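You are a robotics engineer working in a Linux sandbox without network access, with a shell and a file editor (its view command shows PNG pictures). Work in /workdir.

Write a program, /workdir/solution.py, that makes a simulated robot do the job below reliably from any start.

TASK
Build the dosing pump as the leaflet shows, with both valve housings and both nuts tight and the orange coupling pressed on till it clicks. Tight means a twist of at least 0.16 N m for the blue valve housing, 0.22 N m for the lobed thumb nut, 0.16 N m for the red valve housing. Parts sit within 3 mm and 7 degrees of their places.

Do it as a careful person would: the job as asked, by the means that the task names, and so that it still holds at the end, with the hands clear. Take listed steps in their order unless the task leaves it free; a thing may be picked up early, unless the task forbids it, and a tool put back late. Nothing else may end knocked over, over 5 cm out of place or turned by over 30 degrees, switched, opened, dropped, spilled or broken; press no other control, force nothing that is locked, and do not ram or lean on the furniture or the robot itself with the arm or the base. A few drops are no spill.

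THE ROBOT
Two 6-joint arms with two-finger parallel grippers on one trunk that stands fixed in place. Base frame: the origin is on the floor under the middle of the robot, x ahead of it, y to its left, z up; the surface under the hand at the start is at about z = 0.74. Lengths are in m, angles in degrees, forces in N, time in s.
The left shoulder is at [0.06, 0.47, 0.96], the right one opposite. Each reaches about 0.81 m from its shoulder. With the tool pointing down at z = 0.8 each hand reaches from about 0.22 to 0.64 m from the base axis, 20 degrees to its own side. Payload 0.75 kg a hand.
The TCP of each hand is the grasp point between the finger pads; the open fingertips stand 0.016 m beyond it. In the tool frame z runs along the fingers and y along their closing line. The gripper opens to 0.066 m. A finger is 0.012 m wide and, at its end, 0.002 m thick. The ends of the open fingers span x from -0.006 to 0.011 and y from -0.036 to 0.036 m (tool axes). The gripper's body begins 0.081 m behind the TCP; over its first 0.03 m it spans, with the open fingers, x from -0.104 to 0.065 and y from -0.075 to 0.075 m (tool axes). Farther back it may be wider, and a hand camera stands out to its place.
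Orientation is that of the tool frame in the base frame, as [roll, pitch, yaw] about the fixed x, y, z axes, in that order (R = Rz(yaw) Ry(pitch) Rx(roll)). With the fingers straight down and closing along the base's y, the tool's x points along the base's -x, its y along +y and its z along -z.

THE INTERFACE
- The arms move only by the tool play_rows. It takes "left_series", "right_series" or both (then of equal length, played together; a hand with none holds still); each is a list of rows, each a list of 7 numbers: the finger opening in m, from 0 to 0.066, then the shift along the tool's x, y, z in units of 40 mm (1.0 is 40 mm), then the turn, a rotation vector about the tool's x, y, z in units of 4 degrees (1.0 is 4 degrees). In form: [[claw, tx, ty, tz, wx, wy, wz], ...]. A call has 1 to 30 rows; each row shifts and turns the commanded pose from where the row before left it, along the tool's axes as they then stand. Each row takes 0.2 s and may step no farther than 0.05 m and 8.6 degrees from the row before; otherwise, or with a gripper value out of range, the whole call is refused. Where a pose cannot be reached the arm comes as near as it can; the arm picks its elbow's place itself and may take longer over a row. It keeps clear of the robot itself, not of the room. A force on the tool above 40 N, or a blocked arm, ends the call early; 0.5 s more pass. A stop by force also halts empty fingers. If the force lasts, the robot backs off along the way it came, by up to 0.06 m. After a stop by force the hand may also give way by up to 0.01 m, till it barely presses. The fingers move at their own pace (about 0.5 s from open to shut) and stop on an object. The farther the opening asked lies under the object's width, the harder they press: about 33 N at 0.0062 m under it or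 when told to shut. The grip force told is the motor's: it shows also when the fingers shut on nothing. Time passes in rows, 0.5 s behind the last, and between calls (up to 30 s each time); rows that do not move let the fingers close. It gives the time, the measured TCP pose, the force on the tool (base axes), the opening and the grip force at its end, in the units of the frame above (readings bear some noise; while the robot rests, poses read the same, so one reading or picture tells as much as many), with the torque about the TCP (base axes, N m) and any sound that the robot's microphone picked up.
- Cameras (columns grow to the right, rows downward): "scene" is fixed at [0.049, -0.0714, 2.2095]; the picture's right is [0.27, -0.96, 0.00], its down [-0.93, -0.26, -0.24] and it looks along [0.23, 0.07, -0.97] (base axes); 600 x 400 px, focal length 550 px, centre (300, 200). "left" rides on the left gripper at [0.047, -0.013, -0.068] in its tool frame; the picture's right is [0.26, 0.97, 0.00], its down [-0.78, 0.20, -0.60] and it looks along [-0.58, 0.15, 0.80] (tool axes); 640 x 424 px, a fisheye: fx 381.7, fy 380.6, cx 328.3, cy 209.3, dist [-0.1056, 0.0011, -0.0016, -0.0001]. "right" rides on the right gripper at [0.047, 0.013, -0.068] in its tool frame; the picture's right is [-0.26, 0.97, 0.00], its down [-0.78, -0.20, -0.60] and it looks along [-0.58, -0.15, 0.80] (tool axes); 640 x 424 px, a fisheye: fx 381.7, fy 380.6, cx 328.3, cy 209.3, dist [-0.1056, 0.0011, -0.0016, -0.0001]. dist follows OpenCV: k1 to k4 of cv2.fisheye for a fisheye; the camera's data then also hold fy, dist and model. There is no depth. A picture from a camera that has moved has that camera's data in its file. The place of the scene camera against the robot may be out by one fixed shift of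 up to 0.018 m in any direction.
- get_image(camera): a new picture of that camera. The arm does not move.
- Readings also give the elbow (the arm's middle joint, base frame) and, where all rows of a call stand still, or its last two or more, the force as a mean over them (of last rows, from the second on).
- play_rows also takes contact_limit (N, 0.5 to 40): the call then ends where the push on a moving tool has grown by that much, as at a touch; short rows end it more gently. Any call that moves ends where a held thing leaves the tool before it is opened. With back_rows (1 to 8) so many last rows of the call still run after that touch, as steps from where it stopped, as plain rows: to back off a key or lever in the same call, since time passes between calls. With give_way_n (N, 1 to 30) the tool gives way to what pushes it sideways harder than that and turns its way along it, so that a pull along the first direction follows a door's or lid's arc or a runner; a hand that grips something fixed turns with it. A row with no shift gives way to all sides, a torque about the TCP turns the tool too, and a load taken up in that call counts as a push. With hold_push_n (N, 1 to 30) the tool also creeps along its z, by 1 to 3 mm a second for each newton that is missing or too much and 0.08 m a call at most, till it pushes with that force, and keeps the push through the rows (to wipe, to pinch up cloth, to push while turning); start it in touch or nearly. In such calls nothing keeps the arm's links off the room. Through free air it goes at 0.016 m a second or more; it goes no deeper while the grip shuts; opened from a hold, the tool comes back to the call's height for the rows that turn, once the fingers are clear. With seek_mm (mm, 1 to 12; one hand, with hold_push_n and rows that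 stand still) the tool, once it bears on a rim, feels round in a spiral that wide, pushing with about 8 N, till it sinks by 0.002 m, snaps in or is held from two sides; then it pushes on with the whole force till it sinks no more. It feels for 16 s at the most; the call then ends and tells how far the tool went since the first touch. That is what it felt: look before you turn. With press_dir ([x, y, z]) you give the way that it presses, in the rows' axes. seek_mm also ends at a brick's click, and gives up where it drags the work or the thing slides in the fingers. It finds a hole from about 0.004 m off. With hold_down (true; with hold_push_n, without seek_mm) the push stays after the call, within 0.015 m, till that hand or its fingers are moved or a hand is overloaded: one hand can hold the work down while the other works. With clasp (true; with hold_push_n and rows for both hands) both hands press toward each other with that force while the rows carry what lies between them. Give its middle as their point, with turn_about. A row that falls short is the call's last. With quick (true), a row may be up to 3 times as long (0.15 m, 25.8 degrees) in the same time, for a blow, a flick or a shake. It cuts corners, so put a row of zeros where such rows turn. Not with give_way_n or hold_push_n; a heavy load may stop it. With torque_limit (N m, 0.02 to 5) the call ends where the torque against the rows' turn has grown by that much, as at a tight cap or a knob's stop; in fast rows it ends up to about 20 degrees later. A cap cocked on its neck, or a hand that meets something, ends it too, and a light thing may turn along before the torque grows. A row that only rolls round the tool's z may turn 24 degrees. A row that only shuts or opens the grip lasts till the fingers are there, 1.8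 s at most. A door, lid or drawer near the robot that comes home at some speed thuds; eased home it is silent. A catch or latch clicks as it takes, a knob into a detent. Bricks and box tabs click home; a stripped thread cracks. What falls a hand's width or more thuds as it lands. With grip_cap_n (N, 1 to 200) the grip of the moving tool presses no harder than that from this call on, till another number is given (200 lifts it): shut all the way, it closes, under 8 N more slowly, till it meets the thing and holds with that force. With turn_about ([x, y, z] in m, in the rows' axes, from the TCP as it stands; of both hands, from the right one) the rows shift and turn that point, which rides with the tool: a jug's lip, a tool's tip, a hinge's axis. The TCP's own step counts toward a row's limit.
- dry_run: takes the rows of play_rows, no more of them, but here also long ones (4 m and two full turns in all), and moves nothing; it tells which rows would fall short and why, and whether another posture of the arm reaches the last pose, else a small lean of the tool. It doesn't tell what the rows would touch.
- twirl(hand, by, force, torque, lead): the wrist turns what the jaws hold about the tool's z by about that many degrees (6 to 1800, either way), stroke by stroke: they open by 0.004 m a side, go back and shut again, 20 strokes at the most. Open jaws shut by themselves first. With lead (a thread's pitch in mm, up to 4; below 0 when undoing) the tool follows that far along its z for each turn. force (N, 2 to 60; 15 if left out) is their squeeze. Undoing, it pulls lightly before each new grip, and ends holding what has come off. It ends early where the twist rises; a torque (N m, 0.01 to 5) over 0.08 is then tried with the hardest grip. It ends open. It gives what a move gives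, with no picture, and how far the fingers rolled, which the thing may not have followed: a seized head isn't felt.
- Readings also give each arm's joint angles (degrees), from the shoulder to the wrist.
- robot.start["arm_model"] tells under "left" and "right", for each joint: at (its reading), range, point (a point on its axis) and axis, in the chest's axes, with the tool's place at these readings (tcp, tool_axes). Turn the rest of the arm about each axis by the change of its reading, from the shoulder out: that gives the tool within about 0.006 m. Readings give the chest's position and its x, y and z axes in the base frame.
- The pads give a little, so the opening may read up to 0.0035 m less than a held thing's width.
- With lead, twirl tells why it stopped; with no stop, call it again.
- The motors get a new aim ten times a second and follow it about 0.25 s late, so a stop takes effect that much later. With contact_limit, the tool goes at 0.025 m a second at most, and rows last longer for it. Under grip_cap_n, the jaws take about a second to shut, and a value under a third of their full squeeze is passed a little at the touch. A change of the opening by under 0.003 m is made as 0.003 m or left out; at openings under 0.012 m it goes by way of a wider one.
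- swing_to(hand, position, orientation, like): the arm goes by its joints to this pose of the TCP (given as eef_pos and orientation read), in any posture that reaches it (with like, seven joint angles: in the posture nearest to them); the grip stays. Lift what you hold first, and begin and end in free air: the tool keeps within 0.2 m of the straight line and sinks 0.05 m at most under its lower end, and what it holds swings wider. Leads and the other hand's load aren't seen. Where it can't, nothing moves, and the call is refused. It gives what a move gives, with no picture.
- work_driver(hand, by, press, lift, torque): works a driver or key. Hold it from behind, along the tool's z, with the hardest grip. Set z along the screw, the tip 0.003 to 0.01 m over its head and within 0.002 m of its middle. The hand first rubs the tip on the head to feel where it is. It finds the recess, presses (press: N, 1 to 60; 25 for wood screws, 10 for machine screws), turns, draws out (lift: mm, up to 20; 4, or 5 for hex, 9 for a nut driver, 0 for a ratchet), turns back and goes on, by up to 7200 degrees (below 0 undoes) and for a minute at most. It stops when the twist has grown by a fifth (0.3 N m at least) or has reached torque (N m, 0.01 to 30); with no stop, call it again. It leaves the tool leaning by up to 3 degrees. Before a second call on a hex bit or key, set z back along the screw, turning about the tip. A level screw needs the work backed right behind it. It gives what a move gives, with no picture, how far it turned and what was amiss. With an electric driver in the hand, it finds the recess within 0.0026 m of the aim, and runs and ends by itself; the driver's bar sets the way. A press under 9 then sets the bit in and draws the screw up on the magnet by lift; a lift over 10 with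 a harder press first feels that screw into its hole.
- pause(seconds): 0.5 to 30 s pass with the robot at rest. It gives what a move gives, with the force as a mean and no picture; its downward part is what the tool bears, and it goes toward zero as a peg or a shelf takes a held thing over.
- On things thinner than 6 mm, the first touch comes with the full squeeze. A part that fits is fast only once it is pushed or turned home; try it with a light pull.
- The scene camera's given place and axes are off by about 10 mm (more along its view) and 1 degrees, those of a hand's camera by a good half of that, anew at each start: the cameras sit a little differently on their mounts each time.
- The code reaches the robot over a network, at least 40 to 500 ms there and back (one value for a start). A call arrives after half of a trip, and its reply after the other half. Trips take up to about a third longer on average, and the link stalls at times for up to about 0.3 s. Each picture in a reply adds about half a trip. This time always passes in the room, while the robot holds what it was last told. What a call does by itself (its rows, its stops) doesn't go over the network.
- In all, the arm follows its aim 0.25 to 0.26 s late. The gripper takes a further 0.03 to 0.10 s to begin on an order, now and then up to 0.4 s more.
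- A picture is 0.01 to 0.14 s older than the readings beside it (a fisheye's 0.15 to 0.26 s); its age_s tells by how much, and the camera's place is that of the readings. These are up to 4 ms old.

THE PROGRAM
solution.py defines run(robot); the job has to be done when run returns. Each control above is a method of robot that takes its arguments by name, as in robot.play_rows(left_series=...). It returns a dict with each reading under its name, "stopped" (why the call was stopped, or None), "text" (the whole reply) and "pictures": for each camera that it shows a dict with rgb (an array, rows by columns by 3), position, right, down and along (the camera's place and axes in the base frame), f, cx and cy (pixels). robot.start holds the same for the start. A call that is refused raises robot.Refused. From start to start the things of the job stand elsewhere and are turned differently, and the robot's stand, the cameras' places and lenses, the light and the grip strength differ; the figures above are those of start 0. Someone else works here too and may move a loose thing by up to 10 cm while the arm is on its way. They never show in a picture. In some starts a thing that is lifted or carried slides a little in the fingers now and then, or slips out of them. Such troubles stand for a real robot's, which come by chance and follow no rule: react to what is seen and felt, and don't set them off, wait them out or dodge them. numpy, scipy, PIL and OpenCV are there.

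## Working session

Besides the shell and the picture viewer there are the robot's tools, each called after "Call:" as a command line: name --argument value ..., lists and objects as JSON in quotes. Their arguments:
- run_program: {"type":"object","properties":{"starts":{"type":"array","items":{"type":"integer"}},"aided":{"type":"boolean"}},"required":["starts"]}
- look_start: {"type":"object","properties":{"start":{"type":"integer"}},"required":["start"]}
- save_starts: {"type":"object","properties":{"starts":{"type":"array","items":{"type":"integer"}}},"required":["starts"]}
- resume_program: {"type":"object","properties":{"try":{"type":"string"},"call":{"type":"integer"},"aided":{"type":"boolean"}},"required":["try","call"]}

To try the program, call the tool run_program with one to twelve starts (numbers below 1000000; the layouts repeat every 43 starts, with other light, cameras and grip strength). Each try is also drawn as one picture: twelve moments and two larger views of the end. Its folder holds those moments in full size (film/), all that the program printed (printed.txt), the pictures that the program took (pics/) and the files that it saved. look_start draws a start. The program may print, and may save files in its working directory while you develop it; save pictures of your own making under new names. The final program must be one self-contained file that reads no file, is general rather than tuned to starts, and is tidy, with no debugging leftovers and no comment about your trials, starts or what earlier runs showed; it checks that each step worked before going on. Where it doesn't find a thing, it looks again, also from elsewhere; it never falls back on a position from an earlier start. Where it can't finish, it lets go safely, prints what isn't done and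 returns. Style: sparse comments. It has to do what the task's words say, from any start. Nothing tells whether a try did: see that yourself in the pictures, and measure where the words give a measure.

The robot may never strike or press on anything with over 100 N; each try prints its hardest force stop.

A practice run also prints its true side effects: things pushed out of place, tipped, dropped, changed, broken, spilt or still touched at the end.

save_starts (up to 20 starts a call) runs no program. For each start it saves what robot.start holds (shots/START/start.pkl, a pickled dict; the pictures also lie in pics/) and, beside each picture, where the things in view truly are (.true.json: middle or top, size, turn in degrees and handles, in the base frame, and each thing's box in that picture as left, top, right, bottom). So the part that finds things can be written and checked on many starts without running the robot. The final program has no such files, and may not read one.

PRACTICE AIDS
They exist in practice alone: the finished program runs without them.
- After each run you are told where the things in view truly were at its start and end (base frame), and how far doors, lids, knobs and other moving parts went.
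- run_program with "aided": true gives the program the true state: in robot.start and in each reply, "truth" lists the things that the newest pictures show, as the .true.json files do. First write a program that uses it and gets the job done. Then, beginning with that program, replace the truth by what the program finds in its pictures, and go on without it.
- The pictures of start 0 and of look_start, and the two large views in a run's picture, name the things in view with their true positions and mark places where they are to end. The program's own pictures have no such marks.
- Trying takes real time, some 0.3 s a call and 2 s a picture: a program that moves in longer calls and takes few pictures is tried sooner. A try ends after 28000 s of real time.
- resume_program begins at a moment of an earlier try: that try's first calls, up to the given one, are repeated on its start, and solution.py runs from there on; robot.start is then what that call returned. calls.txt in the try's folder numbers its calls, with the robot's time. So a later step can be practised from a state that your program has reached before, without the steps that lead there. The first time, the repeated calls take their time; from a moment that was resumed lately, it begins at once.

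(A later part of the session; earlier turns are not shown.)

```bash
cd /workdir; sed -n 1,420p src/h_job.py
```

```text
# ---------------------------------------------------------------- the job

def note(*a):
    pass


def snap(*a):
    pass


# In the leaflet's order. kind: its places along the base, and the height of its foot where it is let go,
# where the close fit begins, and where it clears all that is below.
PORTS, RODS = (PORT_Y, -PORT_Y), (ROD_Y, -ROD_Y)
STEPS = {'seat': (PORTS, 33, PORT_TOP, PORT_TOP), 'ball': (PORTS, 51, 49.5, 54), 'cage': (PORTS, 49.3, 53.5, 65),
         'blue': ((PORT_Y,), 35, PORT_TOP, 73), 'red': ((-PORT_Y,), 35, PORT_TOP, 73),
         'seal': ((0,), 41.5, 37.5, BOSS_TOP), 'barrel': ((0,), 36, BOSS_TOP, BOSS_TOP),
         'piston': ((0,), BOSS_TOP, 110, 110), 'gland': ((0,), 102.5, 173, 173), 'yoke': ((0,), 118, ROD_TOP, 173),
         'spacer': (RODS, 128, ROD_TOP, ROD_TOP), 'nut': (RODS, 146.3, ROD_TOP, ROD_TOP),
         'sleeve': ((0,), 136.5, 173, 173), 'coupling': ((0,), 166, 173, 173)}
# Where the things end that fall, are screwed or are pressed into place from there.
RESTS = {'ball': 47.5, 'seal': 28, 'blue': 29, 'red': 29, 'nut': 139.3, 'coupling': 161}
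# How far above its place a thing may be let go, where that is more than the errors of measuring.
SLACK = {'piston': 10, 'yoke': 6, 'spacer': 6, 'sleeve': 6}
# The aims of the tries at a close fit, toward the shoulder and across: a push drifts away from the shoulder.
ASIDES = np.array([(0.7, 0), (0.7, 0), (2.1, 0), (1.1, 1.4), (1.1, -1.4), (-0.8, 0.9), (-0.8, -0.9)])
KINDS, FASTENED = list(STEPS), SCREWED + ('coupling',)
PITCH = {'blue': 2.0, 'red': 2.0, 'nut': 1.25}
# Twists as the motors read them, with room for their friction.
NEAR_TIGHT, TIGHT = 0.22, {'blue': 0.44, 'red': 0.44, 'nut': 0.5}
# The first nut stops this short of its spacer, or it would tip the yoke.
FIRST_NUT = 1750 * DEG


def grips(arm, body):
    width = GRIPS[body.kind][0]
    return arm.opening > max(width - 8, 0.4 * width)


def has_slid(arm):
    """Whether the held thing sits too differently from how it was taken, or no longer shows as it did."""
    slid = gap(*(T @ frame(GRIPS[arm.held.kind][1] * UP) for T in (arm.first_grasp, arm.grasp)))
    return length(slid[:3]) > 7 or length(slid[3:]) > 9 * DEG or (arm.seen < 0.3 and arm.held.kind in SLACK)


def laden(arm, opening):
    """Points on the hand and on what it holds."""
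    return np.vstack([hand_points(opening)] + ([apply(arm.grasp, arm.held.shape.corners)] if arm.held else []))


def turn_since(arm, azimuth):
    return (azimuth - arm.azimuth + 0.5) % (2 * np.pi) - 0.5


class Bench:
    """What stands where, and the looking that keeps this up to date."""

    def __init__(self, robot):
        self.arms = [Arm(robot, name) for name in ('left', 'right')]
        self.loose, self.fitted, self.base = [], [], None
        self.ground = np.full(CELLS, TABLE, np.float32)
        self.origin, self.missed, self.strays, self.taken = None, [], [], []

    @property
    def bodies(self):
        return self.loose + self.fitted + [self.base] * (self.base is not None)

    def around(self, *without):
        return [b for b in self.bodies if b not in without]

    def room(self, *without):
        return Room(self.ground, self.around(*without))

    def spot(self, y, z):
        return self.base.pose @ frame((0, y, z))

    def look(self, arm):
        """A picture; things whose places show bare in it are noted as strays."""
        view = arm.look()
        for body in self.loose:
            if body is not arm.held and body not in self.strays and Patch(view, body).gone:
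                note('  STRAY', body.kind, body.middle.round()); snap('stray', view, self.bodies)
                self.strays.append(body)
        return view

    def go(self, arm, T, opening=0):
        """Travels to the tool pose T through free air, with the other arm out of the way, and opens the fingers there."""
        for other in self.arms:
            if other is not arm and abs(other.joints - other.home()).max() > 5 * DEG:
                self.travel(other, other.true_at(other.home()))
        arm.asked = min(arm.asked, opening or OPEN)
        self.travel(arm, T)
        if opening > arm.asked:
            arm.grip(opening)

    def travel(self, arm, T):
        path = self.room(arm.held).route(arm, T, laden(arm, arm.opening))
        if not arm.drive([q - 0.3 * DEG * SHOULDER for q in path], rest=1):
            raise Trouble('the arm was stopped on its way')

    def survey(self):
        """Calibrates both arms and finds the parts, looking again from elsewhere while some are missing."""
        views = []
        for arm in self.arms:
            arm.drive([arm.home()])
        for variant in range(3):
            for arm in self.arms:
                for T in arm.survey_poses(variant):
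                    arm.drive([arm.solve(T)], rest=3)
                    views.append(arm.look())
                arm.drive([arm.home()])
            found = calibrate(self.arms, views)
            note('survey', len(found), [(b.kind, round(b.score, 2)) for b in found if b.score < 0.5])
            if len(found) == sum(count for count, _ in STOCK.values()):
                break
        self.ground = clutter(bare_mat(views), found)
        self.loose = [b for b in found if b.kind != 'base']
        self.base = next((b for b in found if b.kind == 'base'), None)
        if self.base is None:
            raise Trouble('the base is not to be seen')
        self.origin = self.base.pose
        for body in self.loose:
            if is_lying(body.pose):
                other_way = lying(body.kind, apply(body.pose, 25 * UP), heading(-body.pose[:, 2]))
                ways = Body(body.kind, body.pose), Body(body.kind, other_way)
                body.pose = max(ways, key=lambda way: refine(views, way, self.around(body)) - mat_at_barb(views, way)).pose
            refine(views, body, self.around(body))

    def confirm(self, view, body, span):
        """Fits a thing on the bench to one close picture; tells how well they agree."""
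        turns = {'nut': np.arange(-36, 36, 9), 'yoke': np.arange(-6, 7, 2)}.get(body.kind, [0])
        turns = np.arange(-12, 13, 4) if is_lying(body.pose) else np.array(turns)
        doubt = np.array([4, 4, 1.5, 1e-4, 1e-4, 0.2 if len(turns) > 1 else 1e-4])
        support, _, pose = match(view, body, self.bodies, doubt, span, turns * DEG)
        # The steeper the view, the more the bench's height says about the distance.
        ray = unit(body.middle - view.eye)
        body.pose = shifted(pose, ray * ray[2] * (body.pose[2, 3] - pose[2, 3]) / (ray[2] ** 2 + 0.25))
        return support

    def lose(self, body):
        self.missed.append(body)
        self.loose = [b for b in self.loose if b is not body]
        self.strays += [body] * (body not in self.strays)

    def lookouts(self, near):
        """Arms and poses to search from: first about a point, then all over the bench."""
        arms = sorted(self.arms, key=lambda arm: length(near - arm.shoulder))
        for turn in (0, 60, -60):
            for arm, tilt in product(arms, (0, 15, 30)):
                axes = pointing(heading(near - arm.shoulder) + turn * DEG, tilt * DEG)
                T = frame(np.r_[near[:2], 955] + (70 + 3 * tilt) * unit(axes[:, 0] * [1, 1, 0]), axes)
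                if arm.solve(T) is not None:
                    yield arm, T
                    break
        for variant, arm in product(range(2), arms):
            for T in arm.survey_poses(variant):
                yield arm, T

    def close_views(self, body, known):
        """Up to three pictures of a thing on the bench from close by."""
        room, points, options = self.room(), hand_points(OPEN), []
        height = TABLE + max(body.shape.height, 2 * body.shape.radius) + 45 - body.middle[2]
        for arm, azimuth, tilt in product(self.arms, AZIMUTHS, TILTS):
            axes = pointing(azimuth, tilt)
            T = frame(body.middle - axes[:, 2] * height / np.cos(tilt), axes)
            options.append((pose_cost(arm, T, room, points, 20) + (tilt / (25 * DEG)) ** 2, arm, T))
        for cost, arm, T in sorted(options, key=front)[:5]:
            if cost < np.inf and not any(arm.held for arm in self.arms):
                with suppress(Trouble):
                    self.go(arm, T, OPEN)
                    views = list(self.glances(arm, arm.look(), body, known))
                    for view in views:
                        view.cover([b for b in known if length(b.middle - view.eye) < length(body.middle - view.eye)])
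                    return views

    def look_for(self, kind, near, known):
        """Searches for a thing that is not where it was thought to be."""
        views = []
        for arm, T in self.lookouts(near):
            try:
                self.go(arm, T, 0 if arm.held else OPEN)
            except Trouble:
                continue
            views.append(arm.look())
            views[-1].cover(known)
            snap('for', views[-1], known)
            for body in search(views, [kind], known, self.ground):
                fooled = sum(b.kind == kind and not apart(b, body) for b in self.missed) > 1
                note('  found', kind, len(views), body.middle.round(), 'score %.2f' % body.score, fooled)
                if not fooled and (len(views) > 1 or body.score > 0.6):
                    refine(views, body, known)
                    if kind not in LEANS or way_up(self.close_views(body, known) or views, body, known) > 0.3:
                        return body
                    self.missed += [body, body]
        raise Trouble(f'no {NAMES[kind]} is to be seen')

    def move_base(self, pose):
        for body in self.fitted:
            body.pose = pose @ inv(self.base.pose) @ body.pose
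        self.base.pose = pose

    def pump(self):
        """The base and the parts that stand firmly on it as one thing, and all the other things."""
        firm = [b for b in self.fitted if b.kind not in ('ball', 'seal', 'nut', 'coupling')]
        level = standing(self.base.pose[:3, 3], heading(self.base.pose[:, 0]))
        return Body('base', level, joined(self.base, firm)), self.around(self.base, *firm)

    def locate(self, view):
        """Follows the base, which may slide; tells by how many edge points it shows, or 0 if that is in doubt."""
        support, count, pose = match(view, *self.pump(), np.array([3, 3, 0.8, 0.002, 0.002, 0.02]), 11, np.arange(-3, 4) * 1.3 * DEG)
        note('  base support %.2f n %d' % (support, count), gap(self.base.pose, pose)[:3].round(1), 'z %.1f yaw %.1f' % (pose[2, 3] - TABLE, heading(pose[:, 0]) / DEG))
        if support < 0.42 + 12 / (count + 1):
            return 0
        self.move_base(pose)
        return count

    def glances(self, arm, view, body, others):
        """This picture, then two from poses near by at which the most of the thing should show."""
        yield view
        opening, options, used = 0 if arm.held else OPEN, [], [view.tool]
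        room, points = self.room(arm.held), laden(arm, opening or arm.opening)
        P = apply(body.pose, body.shape.outline(apply(inv(body.pose), view.eye), 3)[0])
        for x, y, z, turn in product((-45, 0, 45), (-90, -45, 0, 45, 90), (15, 60), (-30, 0, 30)):
            T = shifted(swung(view.tool, view.tool[:3, 3], turn * DEG), rot_z(arm.azimuth) @ [x, y, z])
            if arm.solve(T) is not None and room.clearance(T, points) >= 12:
                screens = [Body(b.kind, T @ arm.grasp) if b is arm.held else b for b in others]
                options.append((view.moved(T).shows(P, screens).sum() / (150 + length(np.array([x, y, z, turn]))), T))
        for _, T in sorted(options, key=front, reverse=True)[:20]:
            if len(used) < 3 and all(length(gap(T, other)[:3]) > 40 for other in used):
                with suppress(Trouble):
                    self.go(arm, T, opening)
                    used.append(T)
                    yield self.look(arm)

    def find_base(self, arm, view):
        """Makes sure of the base, from aside where it is hidden; tells whether this view was enough."""
        counts = []
        for seen in self.glances(arm, view, *self.pump()):
            counts.append(self.locate(seen))
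            snap('base', seen, self.bodies)
            if counts[-1] > 110:
                break
        if not any(counts):
            self.strays.append(self.base)
            raise Trouble('the base is not where it was')
        return len(counts) == 1

    def find_strays(self):
        self.taken, self.strays = [], [b for b in self.strays if b not in self.fitted]
        self.loose = [b for b in self.loose if b not in self.strays]
        while self.strays:
            stray = self.strays.pop()
            if stray is self.base:
                pose = self.look_for('base', stray.middle, self.loose).pose
                self.origin = pose @ frame(R=rot_z(np.pi * (pose[:2, 0] @ stray.pose[:2, 0] < 0)))
                self.move_base(self.origin)
            else:
                with suppress(Trouble):
                    self.loose.append(self.look_for(stray.kind, stray.middle, self.bodies))

    def gauge(self, view, body):
        """How far above its place a fitted thing shows, and how well its edges agree there."""
        if body.kind == 'ball':
            probes = Body('ball', body.pose), Body('bore', body.pose)
            ball, bore = (fit([view], b, spread(0.5, 0.05), (), (4, 2.5))[0].support(b.pose) for b in probes)
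            note('  gauge ball %.2f bore %.2f' % (ball, bore))
            return 0, ball * (bore < min(0.76, ball + 0.22))
        found = []
        for rise in (0, 2, -2, 4, 6, 8, 11, 14, 17, 20):
            probe = Body(body.kind, shifted(body.pose, rise * UP))
            doubt = np.array([0.5, 0.5, 1.5, 0.002, 0.002, 0.1])
            sight = fit([view], probe, doubt, self.around(body), (6, 4, 2.5))[0]
            found.append((sight.support(probe.pose) - 0.004 * rise, probe.pose))
        support, pose = max(found, key=lambda f: f[0])
        note('  gauge', body.kind, 'support %.2f' % support, gap(body.pose, pose)[:3].round(1), 'z %.1f' % (pose[2, 3] - self.base.pose[2, 3]), 'own %.2f' % Patch(view, body).own)
        return pose[2, 3] - body.pose[2, 3], support


class Job(Bench):
    def __init__(self, robot):
        super().__init__(robot)
        self.todo = {kind: list(step[0]) for kind, step in STEPS.items()}

    # Taking and carrying

    def pick(self, body, move):
        arm, (width, _, squeeze) = move.arm, GRIPS[body.kind]
        for _ in range(3):
            self.go(arm, shifted(plain(body) @ move.grip, hover(body.kind, body.pose) * UP), min(width + 20, OPEN))
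            view, was = self.look(arm), body.pose
            support, score = self.confirm(view, body, 7 if body.kind == 'piston' else 12), Patch(view, body).score
            note('  look', body.kind, 'support %.2f' % support, 'patch %.2f' % score, gap(was, body.pose)[:2].round(1), 'tilt %.0f' % (arm.tilt / DEG), (arm.joints / DEG).round())
            if support < (0.25 if score > 0.6 else 0.36):
                snap('gone', view, self.bodies)
                self.lose(body)
                raise Trouble(f'the {NAMES[body.kind]} is no longer there')
            if length(gap(was, body.pose)[:2]) < 6:
                break
        goal = plain(body) @ move.grip
        body.tried.append((arm, goal[:3, :3]))
        arm.approach(goal, move.pad)
        note('  approach', len(arm.trace), arm.trace[-1]); arm.trace = []
        if length(gap(arm.pose, goal)[:3]) > 5:
            raise Trouble(f'the fingers did not get round the {NAMES[body.kind]}')
        arm.grip(0, grip_cap_n=squeeze)
        view, was = self.look(arm), body.pose
        support = self.confirm(view, body, 3)
        arm.traced = Traced(view, body, self.around(body))
        arm.hold(body, view.tool)
        arm.first_grasp = arm.grasp
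        note('  shut %.1f' % arm.opening, arm.reply[arm.name + '_gripper_force'], 'support %.2f' % support, gap(was, body.pose)[:2].round(1), apply(arm.grasp, [0, 0, GRIPS[body.kind][1]]).round(1))
        snap('shut', view, self.bodies)
        arm.rise(25)
        self.check_hold(arm)

    def check_hold(self, arm):
        """Finds how the held thing sits in the fingers now."""
        view, body = self.look(arm), arm.held
        if not grips(arm, body):
            snap('lost', view, self.bodies)
            raise Trouble(f'the {NAMES[body.kind]} is not in the fingers')
        hinge = frame(apply(view.tool, pad(body.kind)), rot_z(arm.azimuth) @ rot([np.arcsin(view.tool[2, 1]), 0, 0]))
        most = body.shape.height - GRIPS[body.kind][1] + 4
        favour, arm.seen, body.pose = track(view, Body(body.kind, body.pose, arm.traced), self.around(body), hinge, most)
        support = arm.seen
        d = gap(arm.grasp, inv(view.tool) @ body.pose)
        note('  hold %.1f' % arm.opening, 'n', len(arm.traced.P), 'support %.2f fav %.2f' % (support, favour), d[:3].round(1), (d[3:] / DEG).round(1), 'est lean %.1f foot' % (lean(body.pose) / DEG), body.pose[:3, 3].round(1))
        if favour > 0.33 or support < 0.5:
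            snap('slid', view, self.bodies)
        arm.hold(body, view.tool)
        return view

    def let_go(self, arm, body):
        arm.held = None
        arm.relax()
        arm.grip(GRIPS[body.kind][0] + 9)

    def goal(self, arm, site):
        """The thing's pose at the site that suits the hand's grip on it, and how far short of it the fingers get."""
        for short in (0, 1.5, 3, 4.5, 6):
            cost, spin = site.best(arm, shifted(inv(arm.grasp), short * site.pose[2, :3]))
            if cost < np.inf:
                return site.pose @ frame(R=rot_z(spin)), short
        raise Trouble(f'the {NAMES[arm.held.kind]} sits badly in the fingers')

    def set_down(self, arm, site):
        """Stands the held thing on the bench; the third place that stops it short is taken as it is."""
        body, (goal, _), last = arm.held, self.goal(arm, site), len(self.taken) > 1
        self.go(arm, shifted(goal, 25 * UP) @ inv(arm.grasp))
        view, there = self.check_hold(arm), Body(body.kind, goal)
        P = np.vstack([at_height(ring(r) + there.middle[:2], TABLE) for r in np.arange(6, body.shape.radius + 14, 4)])
        bare = view.pick(view.colour['mat'], view.project(P[view.shows(P, self.bodies)]))
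        note('  bare %.2f of %d' % (bare.mean() if len(bare) else -1, len(bare)))
        if last or (~bare).sum() < 0.2 * len(bare) + 8:
            arm.approach(shifted(goal, UP) @ inv(arm.grasp), arm.grasp[:3, 3], 2.5); arm.trace = []
            arm.press(1, rows=3)
        note('  touch', where(self, arm, goal))
        off = gap(goal, arm.pose @ arm.grasp)[:3]
        if off[2] > 6 and not last:
            snap('taken', view, self.bodies)
            self.taken.append(there)
            arm.rise(25)
            raise Trouble(f'the place for the {NAMES[body.kind]} is not free')
        body.pose = shifted(goal, off * [1, 1, 0])
        self.let_go(arm, body)
        arm.rise(hover(body.kind, body.pose))
        if off[2] > 6:
            self.lose(body)
            raise Trouble(f'the {NAMES[body.kind]} does not stand')

    def put_back(self, arm):
        body = arm.held
        room = Room(self.ground, self.around(body) + self.taken)
        for site in sum(open_sites(room, body, body.middle, [arm.side]), []):
            if site.best(arm, shifted(inv(arm.grasp), 4 * site.pose[2, :3]))[0] < 30:
                return self.set_down(arm, site)
        raise Trouble(f'no room to put the {NAMES[body.kind]} down')

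    def drag_base(self, shift):
        boss = Body('boss', self.spot(0, DECK))
        for _ in range(4):
            site = self.start(boss, self.room())
            if not self.unblock(site):
                break
        move = Move(self.arms, site, site)
        if move.cost == np.inf:
            raise Trouble('the base cannot be gripped')
        arm, (width, _, squeeze) = move.arm, GRIPS['boss']
        for _ in range(2):
            self.go(arm, shifted(self.spot(0, DECK) @ move.grip, 30 * UP), width + 16)
            if self.find_base(arm, self.look(arm)):
                break
        arm.approach(self.spot(0, DECK) @ move.grip, move.pad); arm.trace = []
        arm.grip(0, grip_cap_n=squeeze)
        start = arm.pose
        if grips(arm, boss):
            arm.tow(shift)
        note('DRAG', shift.round(), arm.name, arm.opening, gap(start, arm.pose)[:3].round(1), arm.force)
        self.move_base(shifted(self.base.pose, gap(start, arm.pose)[:3] * [1, 1, 0]))
        self.let_go(arm, boss)
        arm.rise(30)
        self.find_base(arm, self.look(arm))

    # Choosing what to take, and making room

    def foreseen(self, kind):
        """The parts on the base as they will be when the things of this kind have been fitted."""
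        return [Body(k, self.spot(y, STEPS[k][1])) for k in KINDS[:KINDS.index(kind) + 1] for y in self.todo[k]]

    def site(self, kind, y, room):
        _, home, _, clear = STEPS[kind]
        return Site(kind, self.spot(y, home), room, clear - home)

    def start(self, body, room):
        return Site(body.kind, plain(body), room, shunned=body.tried)

    def ease(self, body, others):
        return self.start(body, Room(self.ground, others)).ease(self.arms)

    def ease_at(self, body, kind):
        """How hard the thing will be to get at during the step for this kind."""
```

```bash
cd /workdir; sed -n 420,812p src/h_job.py
```

```text
        """How hard the thing will be to get at during the step for this kind."""
        waiting = [b for b in self.loose if b is not body and KINDS.index(b.kind) >= KINDS.index(kind)]
        return self.ease(body, waiting + self.around(*self.loose) + self.foreseen(kind))

    def relay(self, body, move):
        note('RELAY', body.kind, move.arm.name, 'cost %.1f' % move.cost, 'at', body.middle.round(), 'to', move.site.pose[:3, 3].round(), 'lean %.0f' % (lean(move.site.pose) / DEG))
        self.pick(body, move)
        self.set_down(move.arm, move.site)
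        body.tried = []

    def stow(self, body, *shunned):
        """Moves a thing to an open place, neither before the base nor by the shunned; tells whether there was a way."""
        goal = self.site(body.kind, STEPS[body.kind][0][0], self.room(*self.loose, *self.fitted))
        kept_free = [Body('base', self.origin @ frame((-x, 0, 0))) for x in (0, 60, 120)]
        room = Room(self.ground, self.bodies + self.foreseen(body.kind) + kept_free + list(shunned))
        move = first_move(self.arms, body, self.start(body, self.room(body)), goal, room, False)
        if move:
            self.relay(body, move)
        return move is not None

    def unblock(self, site, *without):
        """Moves the loose thing that is most in the hand's way at a site; tells whether one was."""
        def ease(*gone):
            return site.among(self.room(*without, *gone)).ease(self.arms)

        now = ease()
        if now < 13 or not ease(*self.loose) < now - 4:
            return False
        near = sorted((b for b in self.loose if b not in without), key=lambda b: length(b.middle - site.pose[:3, 3]))[:6]
        near.sort(key=lambda b: (ease(b), -ease(*(other for other in self.loose if other is not b))))
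        return any(self.stow(b) for b in near[:3])

    def make_way(self, body):
        """Moves a neighbour, or else the bare base, that keeps the hand from a thing."""
        if self.ease(body, self.around(*self.loose)) < np.inf:
            return self.unblock(self.start(body, self.room(body)), body)
        if not self.todo['seal']:
            return False
        options, bench = [], Room(self.ground, [body])
        for size, angle in product((20, 35, 50, 65), np.arange(90, 271, 22.5) * DEG):
            shift = size * rot_z(angle)[:, 0]
            way = [Body('base', shifted(self.base.pose, t * shift)) for t in (0.5, 1)]
            if not bench.meets(way):
                swept = Room(np.zeros_like(self.ground), way)
                blockers = [b for b in self.loose if b is not body and swept.meets([b])]
                cost = self.ease(body, way[1:] + self.fitted) + size / 20 + 3 * len(blockers)
                options.append((cost, shift, way, blockers))
        cost, shift, way, blockers = min(options, key=front, default=(np.inf, None, None, None))
        if cost == np.inf or not all(self.stow(b, *way) for b in blockers):
            return False
        self.drag_base(shift)
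        self.stow(body)
        return True

    def clear_ahead(self, kind):
        """Moves the parts to open places that would be hard to get at once the pump has grown by this step."""
        for body in list(self.loose):
            for _ in range(3):
                if self.ease_at(body, body.kind) < 13:
                    break
                now = self.ease(body, self.around(body))
                if any(self.ease_at(body, k) < now - 1 for k in KINDS[KINDS.index(kind):KINDS.index(body.kind) + 1]):
                    break
                if self.stow(body) or now < np.inf or not self.make_way(body):
                    break
        back = gap(self.base.pose, self.origin)[:3] * [1, 1, 0]
        if length(back) > 36 and self.todo['seal']:
            self.drag_base(back - 25 * unit(back))

    def fetch(self, kind):
        """Picks up a thing of this kind, handing it across the bench if need be; tells the move and its place."""
        places = self.todo[kind]
        for _ in range(8):
            if not any(b.kind == kind for b in self.loose):
                self.loose.append(self.look_for(kind, self.base.middle, self.bodies))
            stock = [b for b in self.loose if b.kind == kind]
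            starts, sites = [self.start(b, self.room(b)) for b in stock], [self.site(kind, y, self.room(*stock)) for y in places]
            cost = np.array([[min(Move(self.arms, start, site).cost, 25) for site in sites] for start in starts])
            i, j = min(zip(*linear_sum_assignment(cost)), key=lambda pair: cost[pair])
            body = stock[i]
            if cost[i, j] > 14 and self.unblock(sites[j], body):
                continue
            move = first_move(self.arms, body, starts[i], sites[j], self.room(body))
            if move is None:
                if not self.make_way(body):
                    break
            elif move.site is sites[j]:
                note('MOVE', kind, move.arm.name, 'cost %.1f' % move.cost, 'at', body.middle.round(), 'to', move.site.pose[:3, 3].round())
                self.pick(body, move)
                return move, places[j]
            else:
                self.relay(body, move)
        raise Trouble(f'no way to bring the {NAMES[kind]} to its place')

    # Fitting

    def insert(self, arm, place, short):
        """Lowers the held thing into its place on the base, and starts its thread if it has one."""
        kind = arm.held.kind
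        _, home, entry, clear = STEPS[kind]

        def aim(z, aside=(0, 0)):
            T = self.base.pose @ place
            return shifted(T, rot_z(heading(arm.shoulder - T[:3, 3])) @ np.r_[aside, z - home])

        top = clear + 16
        self.go(arm, aim(top) @ inv(arm.grasp))
        for aside in ASIDES[:7 if kind in SCREWED else 5] * (entry >= home):
            view, before = self.check_hold(arm), self.base.pose
            if not self.find_base(arm, view) or length(gap(before, self.base.pose)[:2]) > 8:
                self.go(arm, aim(top) @ inv(arm.grasp))
                self.check_hold(arm)
            if has_slid(arm):
                raise Trouble(f'the {NAMES[kind]} has slid in the fingers')
            for z in sorted({clear, entry}, reverse=True):
                if z < top:
                    ok = arm.approach(aim(z + 2 + short * (z < home), aside) @ inv(arm.grasp), arm.grasp[:3, 3], 0.8)
                    note('  approach', ok, len(arm.trace), where(self, arm, self.base.pose @ place)); arm.trace = []
            if not grips(arm, arm.held):
                raise Trouble(f'the {NAMES[kind]} is not in the fingers')
            if entry >= home and not self.lower(arm, aim(home + short, aside), entry - home - short):
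                arm.rise(max(entry + 12 - self.level(arm), 12))
                top = self.level(arm) + 4
            elif kind not in SCREWED or self.start_thread(arm, aim(home)):
                return
            else:
                top = clear + 16
                arm.rise(top - self.level(arm))
                self.go(arm, aim(top) @ inv(arm.grasp))
        raise Trouble(f'the {NAMES[kind]} does not go in')

    def level(self, arm):
        return (arm.pose @ arm.grasp)[2, 3] - self.base.pose[2, 3]

    def lower(self, arm, goal, depth):
        """Pushes lightly down and feels for the way in at a rim; tells whether the thing is in far enough to be let go."""
        def off():
            return gap(goal, arm.pose @ arm.grasp)

        def upright():
            view = self.check_hold(arm)
            snap('in', view, self.bodies)
            return length(off()[3:5]) < 10 * DEG and (arm.seen > 0.4 or kind not in SLACK)

        kind = arm.held.kind
        seeks, slack = (0, 3) if kind == 'nut' else (2, SLACK.get(kind, np.clip(depth / 3, 1.6, 2.5)))
        while off()[2] > slack:
            before = off()[2]
            arm.press(3, rows=int(np.clip(before / 3 + 4, 4, 16)))
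            note('  press', where(self, arm, goal))
            stuck = off()[2] > max(slack, before - 3)
            if stuck and not seeks:
                return off()[2] < depth - 10 and upright()
            if stuck:
                arm.press(4, seek_mm=3)
                note('  seek', where(self, arm, goal))
                seeks, slack = seeks - 1, max(slack, min(0.75 * depth, 2.8))
            if length(off()[:2]) > (3.3 if kind == 'nut' else 4.5 if off()[2] > depth - 4 else 8):
                return off()[2] < depth - 10 and upright()
            if (stuck or off()[2] <= slack) and not upright():
                return False
        return True

    def stroke(self, arm, body, angle, near):
        """Turns the gripped thing on, in small steps once it is near tight; tells the greatest twist."""
        first, start, twist, tight = arm.pose, arm.azimuth, 0.0, TIGHT[body.kind]
        if not near:
            options = dict(hold_push_n=3, press_dir=arm.down().tolist()) if body.turned < 400 * DEG else {}
            done = arm.swing(body.middle, -angle, rest=2, torque_limit=0.25, **options)
            twist = arm.moment[2] if done else max(arm.moment[2], 0.25)
            note('  stroke %.0f' % (turn_since(arm, start) / DEG), arm.force, arm.moment, '%.1f' % arm.opening)
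        if near or twist > NEAR_TIGHT:
            arm.grip(0, grip_cap_n=200)
            twist, slack = 0.0, 0
            while twist < tight and turn_since(arm, start) < angle - 3 * DEG and slack < 8:
                if not arm.swing(body.middle, -5 * DEG, first, rest=2):
                    break
                twist, slack = max(twist, arm.moment[2]), (slack + 1) * (arm.moment[2] < 0.15)
                note('  tighten %.1f' % (turn_since(arm, start) / DEG), arm.force, arm.moment, '%.1f' % arm.opening, (gap(swung(first, body.middle, -turn_since(arm, start)), arm.pose) / [1, 1, 1, DEG, DEG, DEG]).round(1))
            twist *= slack < 8
        body.turned += turn_since(arm, start)
        height = max(STEPS[body.kind][1] - PITCH[body.kind] * body.turned / (2 * np.pi), RESTS[body.kind])
        body.pose = frame(np.r_[body.pose[:2, 3], self.base.pose[2, 3] + height], body.pose[:3, :3])
        return twist

    def get_over(self, body):
        """Brings a hand over a thing that is to be turned; tells the stroke and the azimuth at which the hand is."""
        for arm, tilt, start, angle in strokes(self.arms, body, self.room(body))[:5]:
            for azimuth in start - np.arange(0, angle - 10 * DEG, 10 * DEG):
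                with suppress(Trouble):
                    self.go(arm, shifted(grasp_pose(body, azimuth, tilt), hover(body.kind, body.pose) * UP), GRIPS[body.kind][0] + 9)
                    return arm, tilt, start, angle, azimuth
        raise Trouble(f'no way to get at the {NAMES[body.kind]}')

    def screw(self, body, most=np.inf, near=False):
        """Turns a thing that sits on its thread until it is tight, or has had the most turn that it is to get."""
        squeeze, rise = GRIPS[body.kind][2], hover(body.kind, body.pose)
        arm, tilt, start, angle, azimuth = self.get_over(body)
        note('  strokes', arm.name, tilt / DEG, start / DEG, angle / DEG)
        body.tight, limit = False, min(most, body.turned + 3200 * DEG)
        for _ in range(150):
            if body.turned > limit - 20 * DEG:
                break
            view = self.look(arm)
            snap('tw', view, self.bodies)
            if not self.locate(view) or abs(turn_since(arm, azimuth)) > 20 * DEG:
                note('  ANEW')
                arm.rise(rise)
                self.find_base(arm, self.look(arm))
                arm, tilt, start, angle, azimuth = self.get_over(body)
            goal = grasp_pose(body, azimuth, tilt)
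            for _ in range(3):
                arm.approach(goal, pad(body.kind), 1.4); note('  approach', len(arm.trace), arm.trace[-1]); arm.trace = []
                if length(gap(arm.pose, goal)[:3]) < 5:
                    arm.grip(0, grip_cap_n=squeeze)
                    break
                arm.relax()
                arm.rise(10)
            if arm.asked > 0 or not grips(arm, body):
                self.let_go(arm, body)
                arm.rise(rise)
                self.inspect(arm, body)
                raise Trouble(f'the fingers did not get round the {NAMES[body.kind]}')
            twist = self.stroke(arm, body, min(angle + azimuth - start, limit - body.turned), near)
            self.let_go(arm, body)
            near, body.tight, azimuth = twist > NEAR_TIGHT, twist >= TIGHT[body.kind], start
            if body.tight:
                break
            arm.swing(body.middle, turn_since(arm, start))
        note('  tight', body.tight, 'after %.0f' % (body.turned / DEG))
        arm.rise(rise)
        self.inspect(arm, body)
        if not body.tight and limit < most:
            raise Trouble(f'the {NAMES[body.kind]} does not get tight')

    def fasten(self, kind):
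        """Clicks the coupling on, or tightens; the nuts in turn, until neither gives any more."""
        bodies = [b for b in self.fitted if b.kind == kind]
        if kind == 'coupling':
            return self.click(bodies[0])
        if kind == 'nut' and bodies[0].turned < FIRST_NUT - 30 * DEG and not bodies[0].tight:
            self.screw(bodies[0], FIRST_NUT)
        for k in range(6 * (not self.todo[kind])):
            body = bodies[-1 - k % len(bodies)]
            before = body.turned
            self.screw(body, near=body.tight)
            if len(bodies) == 1 or (k > 0 and body.turned - before < 90 * DEG):
                return

    def click(self, body):
        """Presses ever harder; as the robot stops at 40 N, later tries add the last newtons in one short shove."""
        arm, way = best_press(self.arms, body, self.room(body))
        note('  click', arm.name, np.array(way) / DEG)
        for gentle, speed in ((37, 12), (28, 12), (28, 18), (24, 24)):
            self.go(arm, shifted(press_pose(body, *way), 18 * UP))
            self.locate(self.look(arm))
            arm.grip(0, grip_cap_n=200)
            arm.approach(shifted(press_pose(body, *way), 1.5 * UP), TIP, 0.8); arm.trace = []
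            start = apply(arm.pose, TIP)
            for force in [f for f in (5, 8, 12, 16, 20, 24, 28, 31, 34, 37) if f <= gentle] + [50, 60]:
                done = arm.bear(force, TIP, speed)
                note('  click', force, (apply(arm.pose, TIP) - start).round(1), arm.force, (arm.lag / DEG))
                body.tight = any(sound in arm.reply['text'] for sound in ('snap', 'click'))
                if body.tight or not done or length(apply(arm.pose, TIP) - start) > 11:
                    break
            arm.command([arm.joints])
            arm.rise(20)
            arm.grip(OPEN)
            if body.tight:
                body.pose = self.spot(0, RESTS['coupling'])
            self.inspect(arm, body)
            if body.tight:
                return
        raise Trouble('the coupling does not click')

    def inspect(self, arm, body):
        """Makes sure that a thing is in its place, from aside too if the first look leaves doubt."""
        high = []
        for view in self.glances(arm, self.look(arm), body, self.around(body)):
            self.locate(view)
            (rise, support), own = self.gauge(view, body), Patch(view, body).own
            snap('done', view, self.bodies)
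            if rise > 3.5 and body.kind not in FASTENED + ('seal',):
                high += [rise] * bool(support > 0.45 and own > 0.2)
            elif own > (0.15 if body.kind == 'seal' or support > 0.4 else 1 if STOCK[body.kind][1] in ('pale', 'clear') else 0.5):
                return
        self.fitted.remove(body)
        self.todo[body.kind].append(min(STEPS[body.kind][0], key=lambda y: length(self.spot(y, 0)[:3, 3] - body.middle)))
        if high:
            self.loose.append(Body(body.kind, shifted(body.pose, np.median(high) * UP)))
        else:
            self.lose(body)
        raise Trouble(f'the {NAMES[body.kind]} is not in its place')

    def start_thread(self, arm, goal):
        """Gives the held thing its first turn and tells whether it has caught; a nut is tried with a light pull."""
        body = arm.held
        body.pose, body.turned = goal, 0.0
        self.stroke(arm, body, first_stroke(arm, body, self.room(body)), False)
        note('  started', where(self, arm, goal))
        level = self.level(arm)
        if body.kind == 'nut':
            arm.press(-3, rows=12)
            note('  tug', where(self, arm, goal))
        return self.level(arm) < level + 4

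    def install(self, kind):
        move, y = self.fetch(kind)
        arm, body = move.arm, move.arm.held
        goal, short = self.goal(arm, move.site)
        place = inv(self.base.pose) @ goal; note('  short', short)
        try:
            self.insert(arm, place, short)
        except Trouble:
            # A thing that slips out of the fingers right over its place may fall into it.
            arm.grip(0, rows=4)
            if grips(arm, body) or length(gap(self.base.pose @ place, arm.pose @ arm.grasp)[:2]) > 30:
                raise
            note('  FELL over its place')
        body.pose = self.spot(y, RESTS[kind]) if kind in ('ball', 'seal') else self.base.pose @ place
        self.loose.remove(body)
        self.fitted.append(body)
        self.todo[kind].remove(y)
        self.let_go(arm, body)
        arm.rise(hover(kind, body.pose))
        self.inspect(arm, body)

    def recover(self):
        """Frees the hands after a step has failed; what they still hold goes back on the bench."""
        for arm in self.arms:
            body = arm.held
            if body:
                arm.grip(0, rows=4)
                body.pose = arm.pose @ arm.grasp
                if grips(arm, body):
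                    self.put_back(arm)
                else:
                    arm.held = None
                    self.lose(body)
            if arm.asked == 0:
                arm.relax()
                arm.grip(arm.opening + 9)
                arm.rise(30)

    def unfinished(self, kind):
        return bool(self.todo[kind]) or (kind in FASTENED and not all(b.tight for b in self.fitted if b.kind == kind))

    def progress(self):
        return sum(1 + body.turned // (2 * np.pi) for body in self.fitted)

    def build(self):
        for kind in STEPS:
            failures, best = 0, self.progress()
            while self.unfinished(kind):
                try:
                    self.recover()
                    self.find_strays()
                    if self.todo[kind]:
                        self.clear_ahead(kind)
                        self.install(kind)
                    if kind in FASTENED:
                        self.fasten(kind)
                except Trouble as trouble:
                    note('TROUBLE', trouble)
                    failures, best = 1 + failures * (self.progress() <= best), max(best, self.progress())
                    if failures > 4 or 'to be seen' in str(trouble):
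                        raise
            stage(self, kind)

    def withdraw(self):
        for _ in range(3):
            try:
                self.recover()
            except Trouble as trouble:
                print(f'While clearing up: {trouble}.')
        for arm in self.arms:
            try:
                self.travel(arm, arm.true_at(arm.home()))
            except Trouble:
                arm.rise(80)


def main(job):
    try:
        if job.base is None:
            job.survey()
            stage(job, 'survey')
        job.build()
        print('The pump is built.')
    except Trouble as trouble:
        print(f'Stopped: {trouble}. Not done:', ', '.join(NAMES[kind] for kind in STEPS if job.unfinished(kind)))
    finally:
        job.withdraw()
```

```bash
cd /workdir; cat src/e_find.py; cat dev/t_plat.py; cat dev/m2.py
```

```text
# ---------------------------------------------------------------- finding things

# kind: how many there are, their colour
STOCK = {'cage': (2, 'teal'), 'coupling': (1, 'orange'), 'sleeve': (1, 'yellow'), 'spacer': (2, 'yellow'),
         'nut': (2, 'dark'), 'seal': (1, 'blue'), 'blue': (1, 'blue'), 'red': (1, 'red'), 'base': (1, 'pale'),
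         'yoke': (1, 'pale'), 'gland': (1, 'pale'), 'piston': (1, 'pale'), 'barrel': (1, 'clear'),
         'seat': (2, 'pale'), 'ball': (2, 'pale')}
NAMES = {kind: kind + ' housing' * (kind in ('blue', 'red')) for kind in STOCK}
LANDMARKS = ('cage', 'coupling', 'sleeve', 'spacer', 'nut', 'seal', 'gland', 'seat')
# The leans at which a thing that has fallen can come to rest, besides upright.
LEANS = {'seat': (90, 180), 'cage': (90, 180), 'blue': (90, 180), 'red': (90, 180), 'coupling': (90, 180),
         'barrel': (90,), 'spacer': (90,), 'sleeve': (90,), 'piston': (96.4,), 'gland': (90, 118.4, 180), 'nut': (64, 90, 180)}
FLAT = np.array([15, 15, 0.01, 1e-4, 1e-4, 0.3])


def standing(p, yaw=0.0):
    return frame((p[0], p[1], TABLE), rot_z(yaw))


def lying(kind, p, yaw, lean=90 * DEG):
    shape, axes = SHAPES[kind], rot_z(yaw) @ rot_y(lean)
    heart = axes[:, 2] * min(shape.height / 2, 25)
    return frame((p[0] - heart[0], p[1] - heart[1], TABLE - (shape.corners @ axes[2]).min()), axes)


def fallen(kind, p):
    """The poses other than upright in which a thing can rest at p."""
    return [lying(kind, p, yaw * DEG, lean * DEG) for lean in LEANS.get(kind, ())
            for yaw in range(0, 360 if lean < 180 else 1, 10 if kind == 'piston' else 20)]


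class Patch:
    """How well a thing's silhouette agrees with the colours of one picture."""

    def __init__(self, view, body):
        self.share = self.score = self.weight = self.clear = self.own = 0.0
        self.gone = False
        uv = view.project(apply(body.pose, body.shape.corners))
        if not view.within(view.project(body.middle), -30):
            return
        band = int(np.clip(4 / view.scale(body.middle), 3, 12))
        origin = np.int32(uv.min(0)) - band - 2
        size = np.int32(uv.max(0)) + band + 3 - origin
        shape = np.zeros(size[::-1], np.uint8)
        prisms = body.shape.prisms[:1] if body.kind in ('red', 'base') else body.shape.prisms
        for prism in prisms:
            view.paint(shape, apply(body.pose, prism.corners), origin, bent=len(prism.poly) == 4)
        if body.kind == 'seal':
            holes = [np.zeros_like(shape) for _ in range(2)]
            for hole, z in zip(holes, (1, body.shape.height - 1)):
                view.paint(hole, apply(body.pose, body.shape.marks[0] * [1, 1, 0] + z * UP), origin)
            shape &= 1 - (holes[0] & holes[1])
        around = cv2.dilate(shape, cv2.getStructuringElement(cv2.MORPH_ELLIPSE, (2 * band + 1,) * 2)) > shape
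        open_, own, mat = (crop(m, origin, size) for m in
                           (~view.hidden, view.colour[STOCK[body.kind][1]], view.colour['mat']))
        inside, around = (shape > 0) & open_, around & open_
        if inside.sum() < 15 or around.sum() < 15:
            return
        self.share, self.clear, self.own = inside.sum() / shape.sum(), mat[around].mean(), own[inside].mean()
        self.score = (self.own + 1 - mat[inside].mean()) / 2 - own[around].mean() - 0.3 * (1 - self.clear)
        self.gone = min(self.share, self.clear, mat[inside].mean()) > 0.93 and view.scale(body.middle) < 0.9
        self.weight = self.share ** 2 / view.scale(body.middle) if self.share > 0.4 else 0.0


def crop(mask, origin, size):
    out = np.zeros(size[::-1], bool)
    low, high = np.maximum(origin, 0), np.minimum(origin + size, mask.shape[::-1])
    if (high > low).all():
        out[low[1] - origin[1]:high[1] - origin[1], low[0] - origin[0]:high[0] - origin[0]] = \
            mask[low[1]:high[1], low[0]:high[0]]
    return out


def best_views(views, body, count):
    return sorted(views, key=lambda view: -Patch(view, body).weight)[:count]


def agreement(views, body):
    """The silhouette's score over the pictures, minding most those in which nothing is in the way."""
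    patches = [Patch(view, body) for view in views]
    weight = np.array([p.weight * (0.15 + p.clear) for p in patches])
    return weight @ [p.score for p in patches] / (weight.sum() + 0.05)


def climb(views, body, steps):
    """Slides and turns the thing on the bench to where its silhouette agrees best."""
    views = best_views(views, body, 5)
    moves = [np.eye(6)[0], np.eye(6)[1]]
    if body.kind in ('base', 'yoke') or is_lying(body.pose):
        moves.append(np.eye(6)[5] / max(body.shape.radius, body.shape.height / 3))
    best = agreement(views, body)
    for step in steps:
        for _ in range(8):
            before = best
            for move in moves:
                for sign in (1, -1):
                    middle = frame(body.middle)
                    trial = Body(body.kind, nudged(middle, sign * step * move) @ inv(middle) @ body.pose)
                    score = agreement(views, trial)
                    if score > best:
                        best, body.pose = score, trial.pose
                        break
            if best == before:
                break
    return best


def mat_at_barb(views, body):
    """How much of the mat shows where the red housing's barb would be."""
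    barb = apply(body.pose, np.linspace(54, 66, 7)[:, None] * UP)
    return np.mean([view.pick(view.colour['mat'], view.project(barb)) for view in best_views(views, body, 4)])


def refine(views, body, others):
    """Fits a thing on the bench to its edges; tells how well they agree."""
    def support(pose):
        return np.mean([Sight.of(view, Body(body.kind, pose), 2.5, others).support(pose) for view in views])

    views = best_views(views, body, 4)
    doubt = FLAT * [0.4, 0.4, 1, 1, 1, 1 if body.kind in ('nut', 'yoke') or is_lying(body.pose) else 1e-3]
    spins = np.arange(0, 72, 12) * DEG if body.kind == 'nut' else [0]
    probes = [Body(body.kind, body.pose @ frame(R=rot_z(spin))) for spin in spins]
    for probe in probes:
        fit(views, probe, doubt, others, (8, 4, 2.5))
    body.pose = max((probe.pose for probe in probes), key=support)
    return support(body.pose)


def way_up(views, body, others):
    """Finds in which way a thing that may have fallen has come to rest; tells how well its edges agree."""
    probes = [Body(body.kind, pose) for pose in [body.pose, standing(body.middle)] + fallen(body.kind, body.middle)]
    distinct, ranked = [], []
    for probe in sorted(probes, key=lambda probe: -climb(views, probe, (4, 1.5))):
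        if len(distinct) < 8 and all(length(probe.pose[:3, 2] - axis) > 0.35 for axis in distinct):
            distinct.append(probe.pose[:3, 2])
            refine(views, probe, others)
            alone = [Body(body.kind, probe.pose) for _ in views]
            support = np.mean([fit([view], b, spread(0.7, 0.3), others, (4, 2.5))[0].support(b.pose) for view, b in zip(views, alone)])
            # The few edges of an upturned seat fit an upright one too.
            handicap = 0.4 * (body.kind == 'seat' and probe.pose[2, 2] < -0.9)
            ranked.append((support + agreement(views, probe) - handicap, support, probe.pose))
    note('  ways', *['%.0f/%.0f %.2f %.2f;' % (lean(T) / DEG, heading(T[:, 2]) / DEG, s, t - s) for t, s, T in sorted(ranked, key=front, reverse=True)[:5]])
    _, support, body.pose = max(ranked, key=front)
    return support


def guesses(view, kind, anyhow=False):
    """Places where a patch of the picture might be a thing of this kind, with their scores."""
    shape = SHAPES[kind]
    mask = cv2.morphologyEx(np.uint8(view.colour[STOCK[kind][1]] & ~view.hidden), cv2.MORPH_CLOSE, np.ones((3, 3)))
    out = []
    for contour in cv2.findContours(mask, cv2.RETR_LIST, cv2.CHAIN_APPROX_NONE)[0]:
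        moments = cv2.moments(contour)
        if moments['m00'] < 25 or cv2.contourArea(contour, True) > 0:
            continue
        z = TABLE + {'base': 20, 'red': 21, 'piston': 40}.get(kind, shape.height / 2)
        p = view.ground(np.array([moments['m10'], moments['m01']]) / moments['m00'], z)
        area = moments['m00'] * view.scale(p) ** 2 / shape.area
        if not (172 < p[0] < 850 and abs(p[1]) < 750 and 0.25 < area < 3):
            continue
        rim = view.ground(contour[:, 0], z)[:, :2]
        if kind in ('base', 'yoke'):
            centre, sides, angle = cv2.minAreaRect(np.float32(rim))
            yaw = wrap(2 * (angle * DEG + (sides[0] > sides[1]) * np.pi / 2)) / 2
            poses = [standing(centre, yaw)] + [standing(p, yaw * DEG) for yaw in range(-75, 91, 15)]
        elif kind == 'red':
            poses = [standing(p)] + [lying(kind, p, yaw * DEG) for yaw in range(0, 180, 15)]
        elif kind == 'piston':
            foot = view.ground(contour[:, 0], TABLE)
            near = foot[length(foot - view.eye).argmin()]
            poses = [standing(near + shape.radius * unit((near - view.eye) * [1, 1, 0]))]
        else:
            poses = [standing(p)]
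        poses += fallen(kind, p) if anyhow else []
        body = max((Body(kind, pose) for pose in poses), key=lambda b: Patch(view, b).score)
        patch = Patch(view, body)
        if patch.score > 0.15 and patch.clear > 0.3:
            out.append((patch, body))
    return out


def apart(a, b):
    """Whether two things on the bench leave each other room; a ball may lie inside the seal."""
    if {a.kind, b.kind} == {'ball', 'seal'}:
        return True
    for one, other in ((a, b), (b, a)):
        prism = one.shape.prisms[0]
        p = apply(inv(one.pose), other.middle)
        if lean(one.pose) < 0.5 and (prism.normal @ p[:2] - prism.offset).max() < 8:
            return False
    return length((a.middle - b.middle)[:2]) > 20


def search(views, kinds, known=(), ground=None):
    """The things of these kinds that the pictures show, best first; none where the ground is known to be taken."""
    found = []
    for kind in kinds:
        tried = []
        for patch, body in sorted((g for view in views for g in guesses(view, kind, bool(known))), key=lambda g: -g[0].score):
            if len(tried) > 12 or any(length(body.middle - p) < 6 for p in tried):
                continue
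            tried.append(body.middle)
            if all(apart(body, other) for other in known) and agreement(views, body) > 0.1:
                climb(views, body, (8, 3, 1) if kind in ('base', 'yoke', 'piston') else (2, 1))
                tried.append(body.middle)
                found.append((agreement(views, body), body))
    chosen = []
    for score, body in sorted(found, key=lambda f: -f[0]):
        body.score = score
        others = list(known) + chosen
        free = body.middle[0] > 185 if ground is None else ground[cell(body.middle)] < TABLE + 10
        if (score > 0.3 and free and sum(b.kind == body.kind for b in others) < STOCK[body.kind][0]
                and all(apart(body, other) for other in others)):
            chosen.append(body)
    return chosen


# ---------------------------------------------------------------- calibration

def landmarks(views):
    """Things seen in several pictures, each with its edges there; needs no calibration."""
    groups = []
    seen = [(patch.score, view, body) for view in views for kind in LANDMARKS for patch, body in guesses(view, kind)
            if patch.score > 0.55 and patch.share > 0.9]
    taken = []
    for _, view, body in sorted(seen, key=lambda s: -s[0]):
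        if any(view is v and not apart(body, b) for v, b in taken):
            continue
        taken.append((view, body))
        sight = fit([view], body, FLAT)[0]
        for first, sights in groups:
            if first.kind == body.kind and length(first.middle - body.middle) < 35:
                sights.append(sight)
                break
        else:
            groups.append((body, [sight]))
    return [group for group in groups if len(group[1]) > 1]


def adjust(arms, groups, widths):
    """Finds the arms' errors and the things' places that agree best with the edges seen."""
    views = list({id(s.view): s.view for _, sights in groups for s in sights}.values())
    for width in widths:
        size = 18 * len(arms) + 6 * len(groups) + 6 * len(views)
        prior = np.r_[np.tile(ARM_DOUBT, len(arms)), np.tile(FLAT * [9, 9, 1, 1, 1, 1], len(groups)),
                      np.tile(spread(0.25, 0.06), len(views))] ** -2
        H, b = np.diag(prior), np.zeros(size)
        b[:18 * len(arms)] = -np.concatenate([arm.error for arm in arms]) * prior[:18 * len(arms)]
        slopes = [view.arm.camera_slopes(view) for view in views]
        for k, (body, sights) in enumerate(groups):
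            for sight in sights:
                sight.reweigh(body.pose, width)
                dH, db = sight.equations(body.pose)
                v, a = views.index(sight.view), arms.index(sight.view.arm)
                lever = -np.eye(6)
                lever[:3, 3:] = cross(np.eye(3), sight.view.eye - body.pose[:3, 3]).T
                J = np.hstack([lever @ slopes[v], np.eye(6), lever])
                at = np.r_[18 * a + np.arange(18), 18 * len(arms) + 6 * k + np.arange(6),
                           size - 6 * len(views) + 6 * v + np.arange(6)]
                trust = 2 / np.sqrt(len(sight.P) / 8 + 1)
                H[np.ix_(at, at)] += trust * J.T @ dH @ J
                b[at] += trust * J.T @ db
        x = np.linalg.solve(H, b)
        for a, arm in enumerate(arms):
            arm.error = arm.error + x[18 * a:18 * a + 18]
        for k, (body, _) in enumerate(groups):
            body.pose = nudged(body.pose, x[18 * len(arms) + 6 * k:][:6])
        for view in views:
            view.locate()


def calibrate(arms, views):
    """Works out the arms' errors from the pictures; tells the things that they show."""
    if not arms[0].calibrated:
        adjust(arms, landmarks(views), (40, 20, 10, 6, 4, 2, 1.5))
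    for arm in arms:
        arm.calibrated = True
    for reaches in ((6, 4), (3, 2)):
        for view in views:
            view.settle()
        found = search(views, list(STOCK))
        for reach in reaches:
            groups = [(b, [Sight.of(v, b, reach, found) for v in views if v.within(v.project(b.middle), -60)])
                      for b in found if b.kind not in ('red', 'ball', 'nut')]
            adjust(arms, [(b, [s for s in sights if len(s.P) > 8]) for b, sights in groups], (reach, reach / 2))
    return found


from fake import *
import re
o=pickle.load(open('/workdir/runs/054_start23/plat.pkl','rb')); P0=hand_points(62); tab={}
for name,y,z,az,tilt,k,t in o:
    m=re.search(r'\(row (\d+): ([^;]*); short by (\S+) m',t)
    R=pointing(az*DEG,tilt*DEG); P=P0@R.T+[0,y,z]
    mine=174-P[P[:,2]<865+1,0].min()
    if m and 'body' in m[2]: x=320-6.5*(int(m[1])-2)+1000*float(m[3]); s='%4.0f'%(x-mine)
    elif m: s=' ?'+m[2][:2]
    else: s='<%3.0f'%(320-6.5*(k-1)-mine)
    tab.setdefault((z,az,tilt,round(mine)),{})[y]=s
for key,row in tab.items(): print('%-22s'%str(key),*[row.get(y,'    ') for y in (-560,-470,-400,-330,-200,0,100,330)])
def run(robot):
    job=fresh(robot); out=[]
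    for arm,ys in ((job.arms[1],(-560,-470,-400,-330,-200,0,100)),(job.arms[0],(330,))):
        for y,z,(az,tilt),op in product(ys,(745,790),((90,0),(90,30),(-90,-30),(-90,30),(0,0),(0,-25),(180,0),(180,25),(45,0),(-45,0)),(62,)):
            arm.asked=op
            Ts=[frame((x,y,z),pointing(az*DEG,tilt*DEG)) for x in np.arange(320,140,-6.5)]
            qs=[arm.solve(T) for T in Ts]
            if qs[0] is None: continue
            k=sum(1 for _ in takewhile(lambda q:q is not None,qs))
            poses=[arm.read,arm.motor_pose((arm.joints+qs[0])/2)]+Ts[:k]
            try: t=robot.dry_run(**arm.series(poses))['text']
            except robot.Refused as e: t='REF '+str(e)
            out.append((arm.name,y,z,az,tilt,k,t))
    pickle.dump(out,open('plat.pkl','wb'))
```

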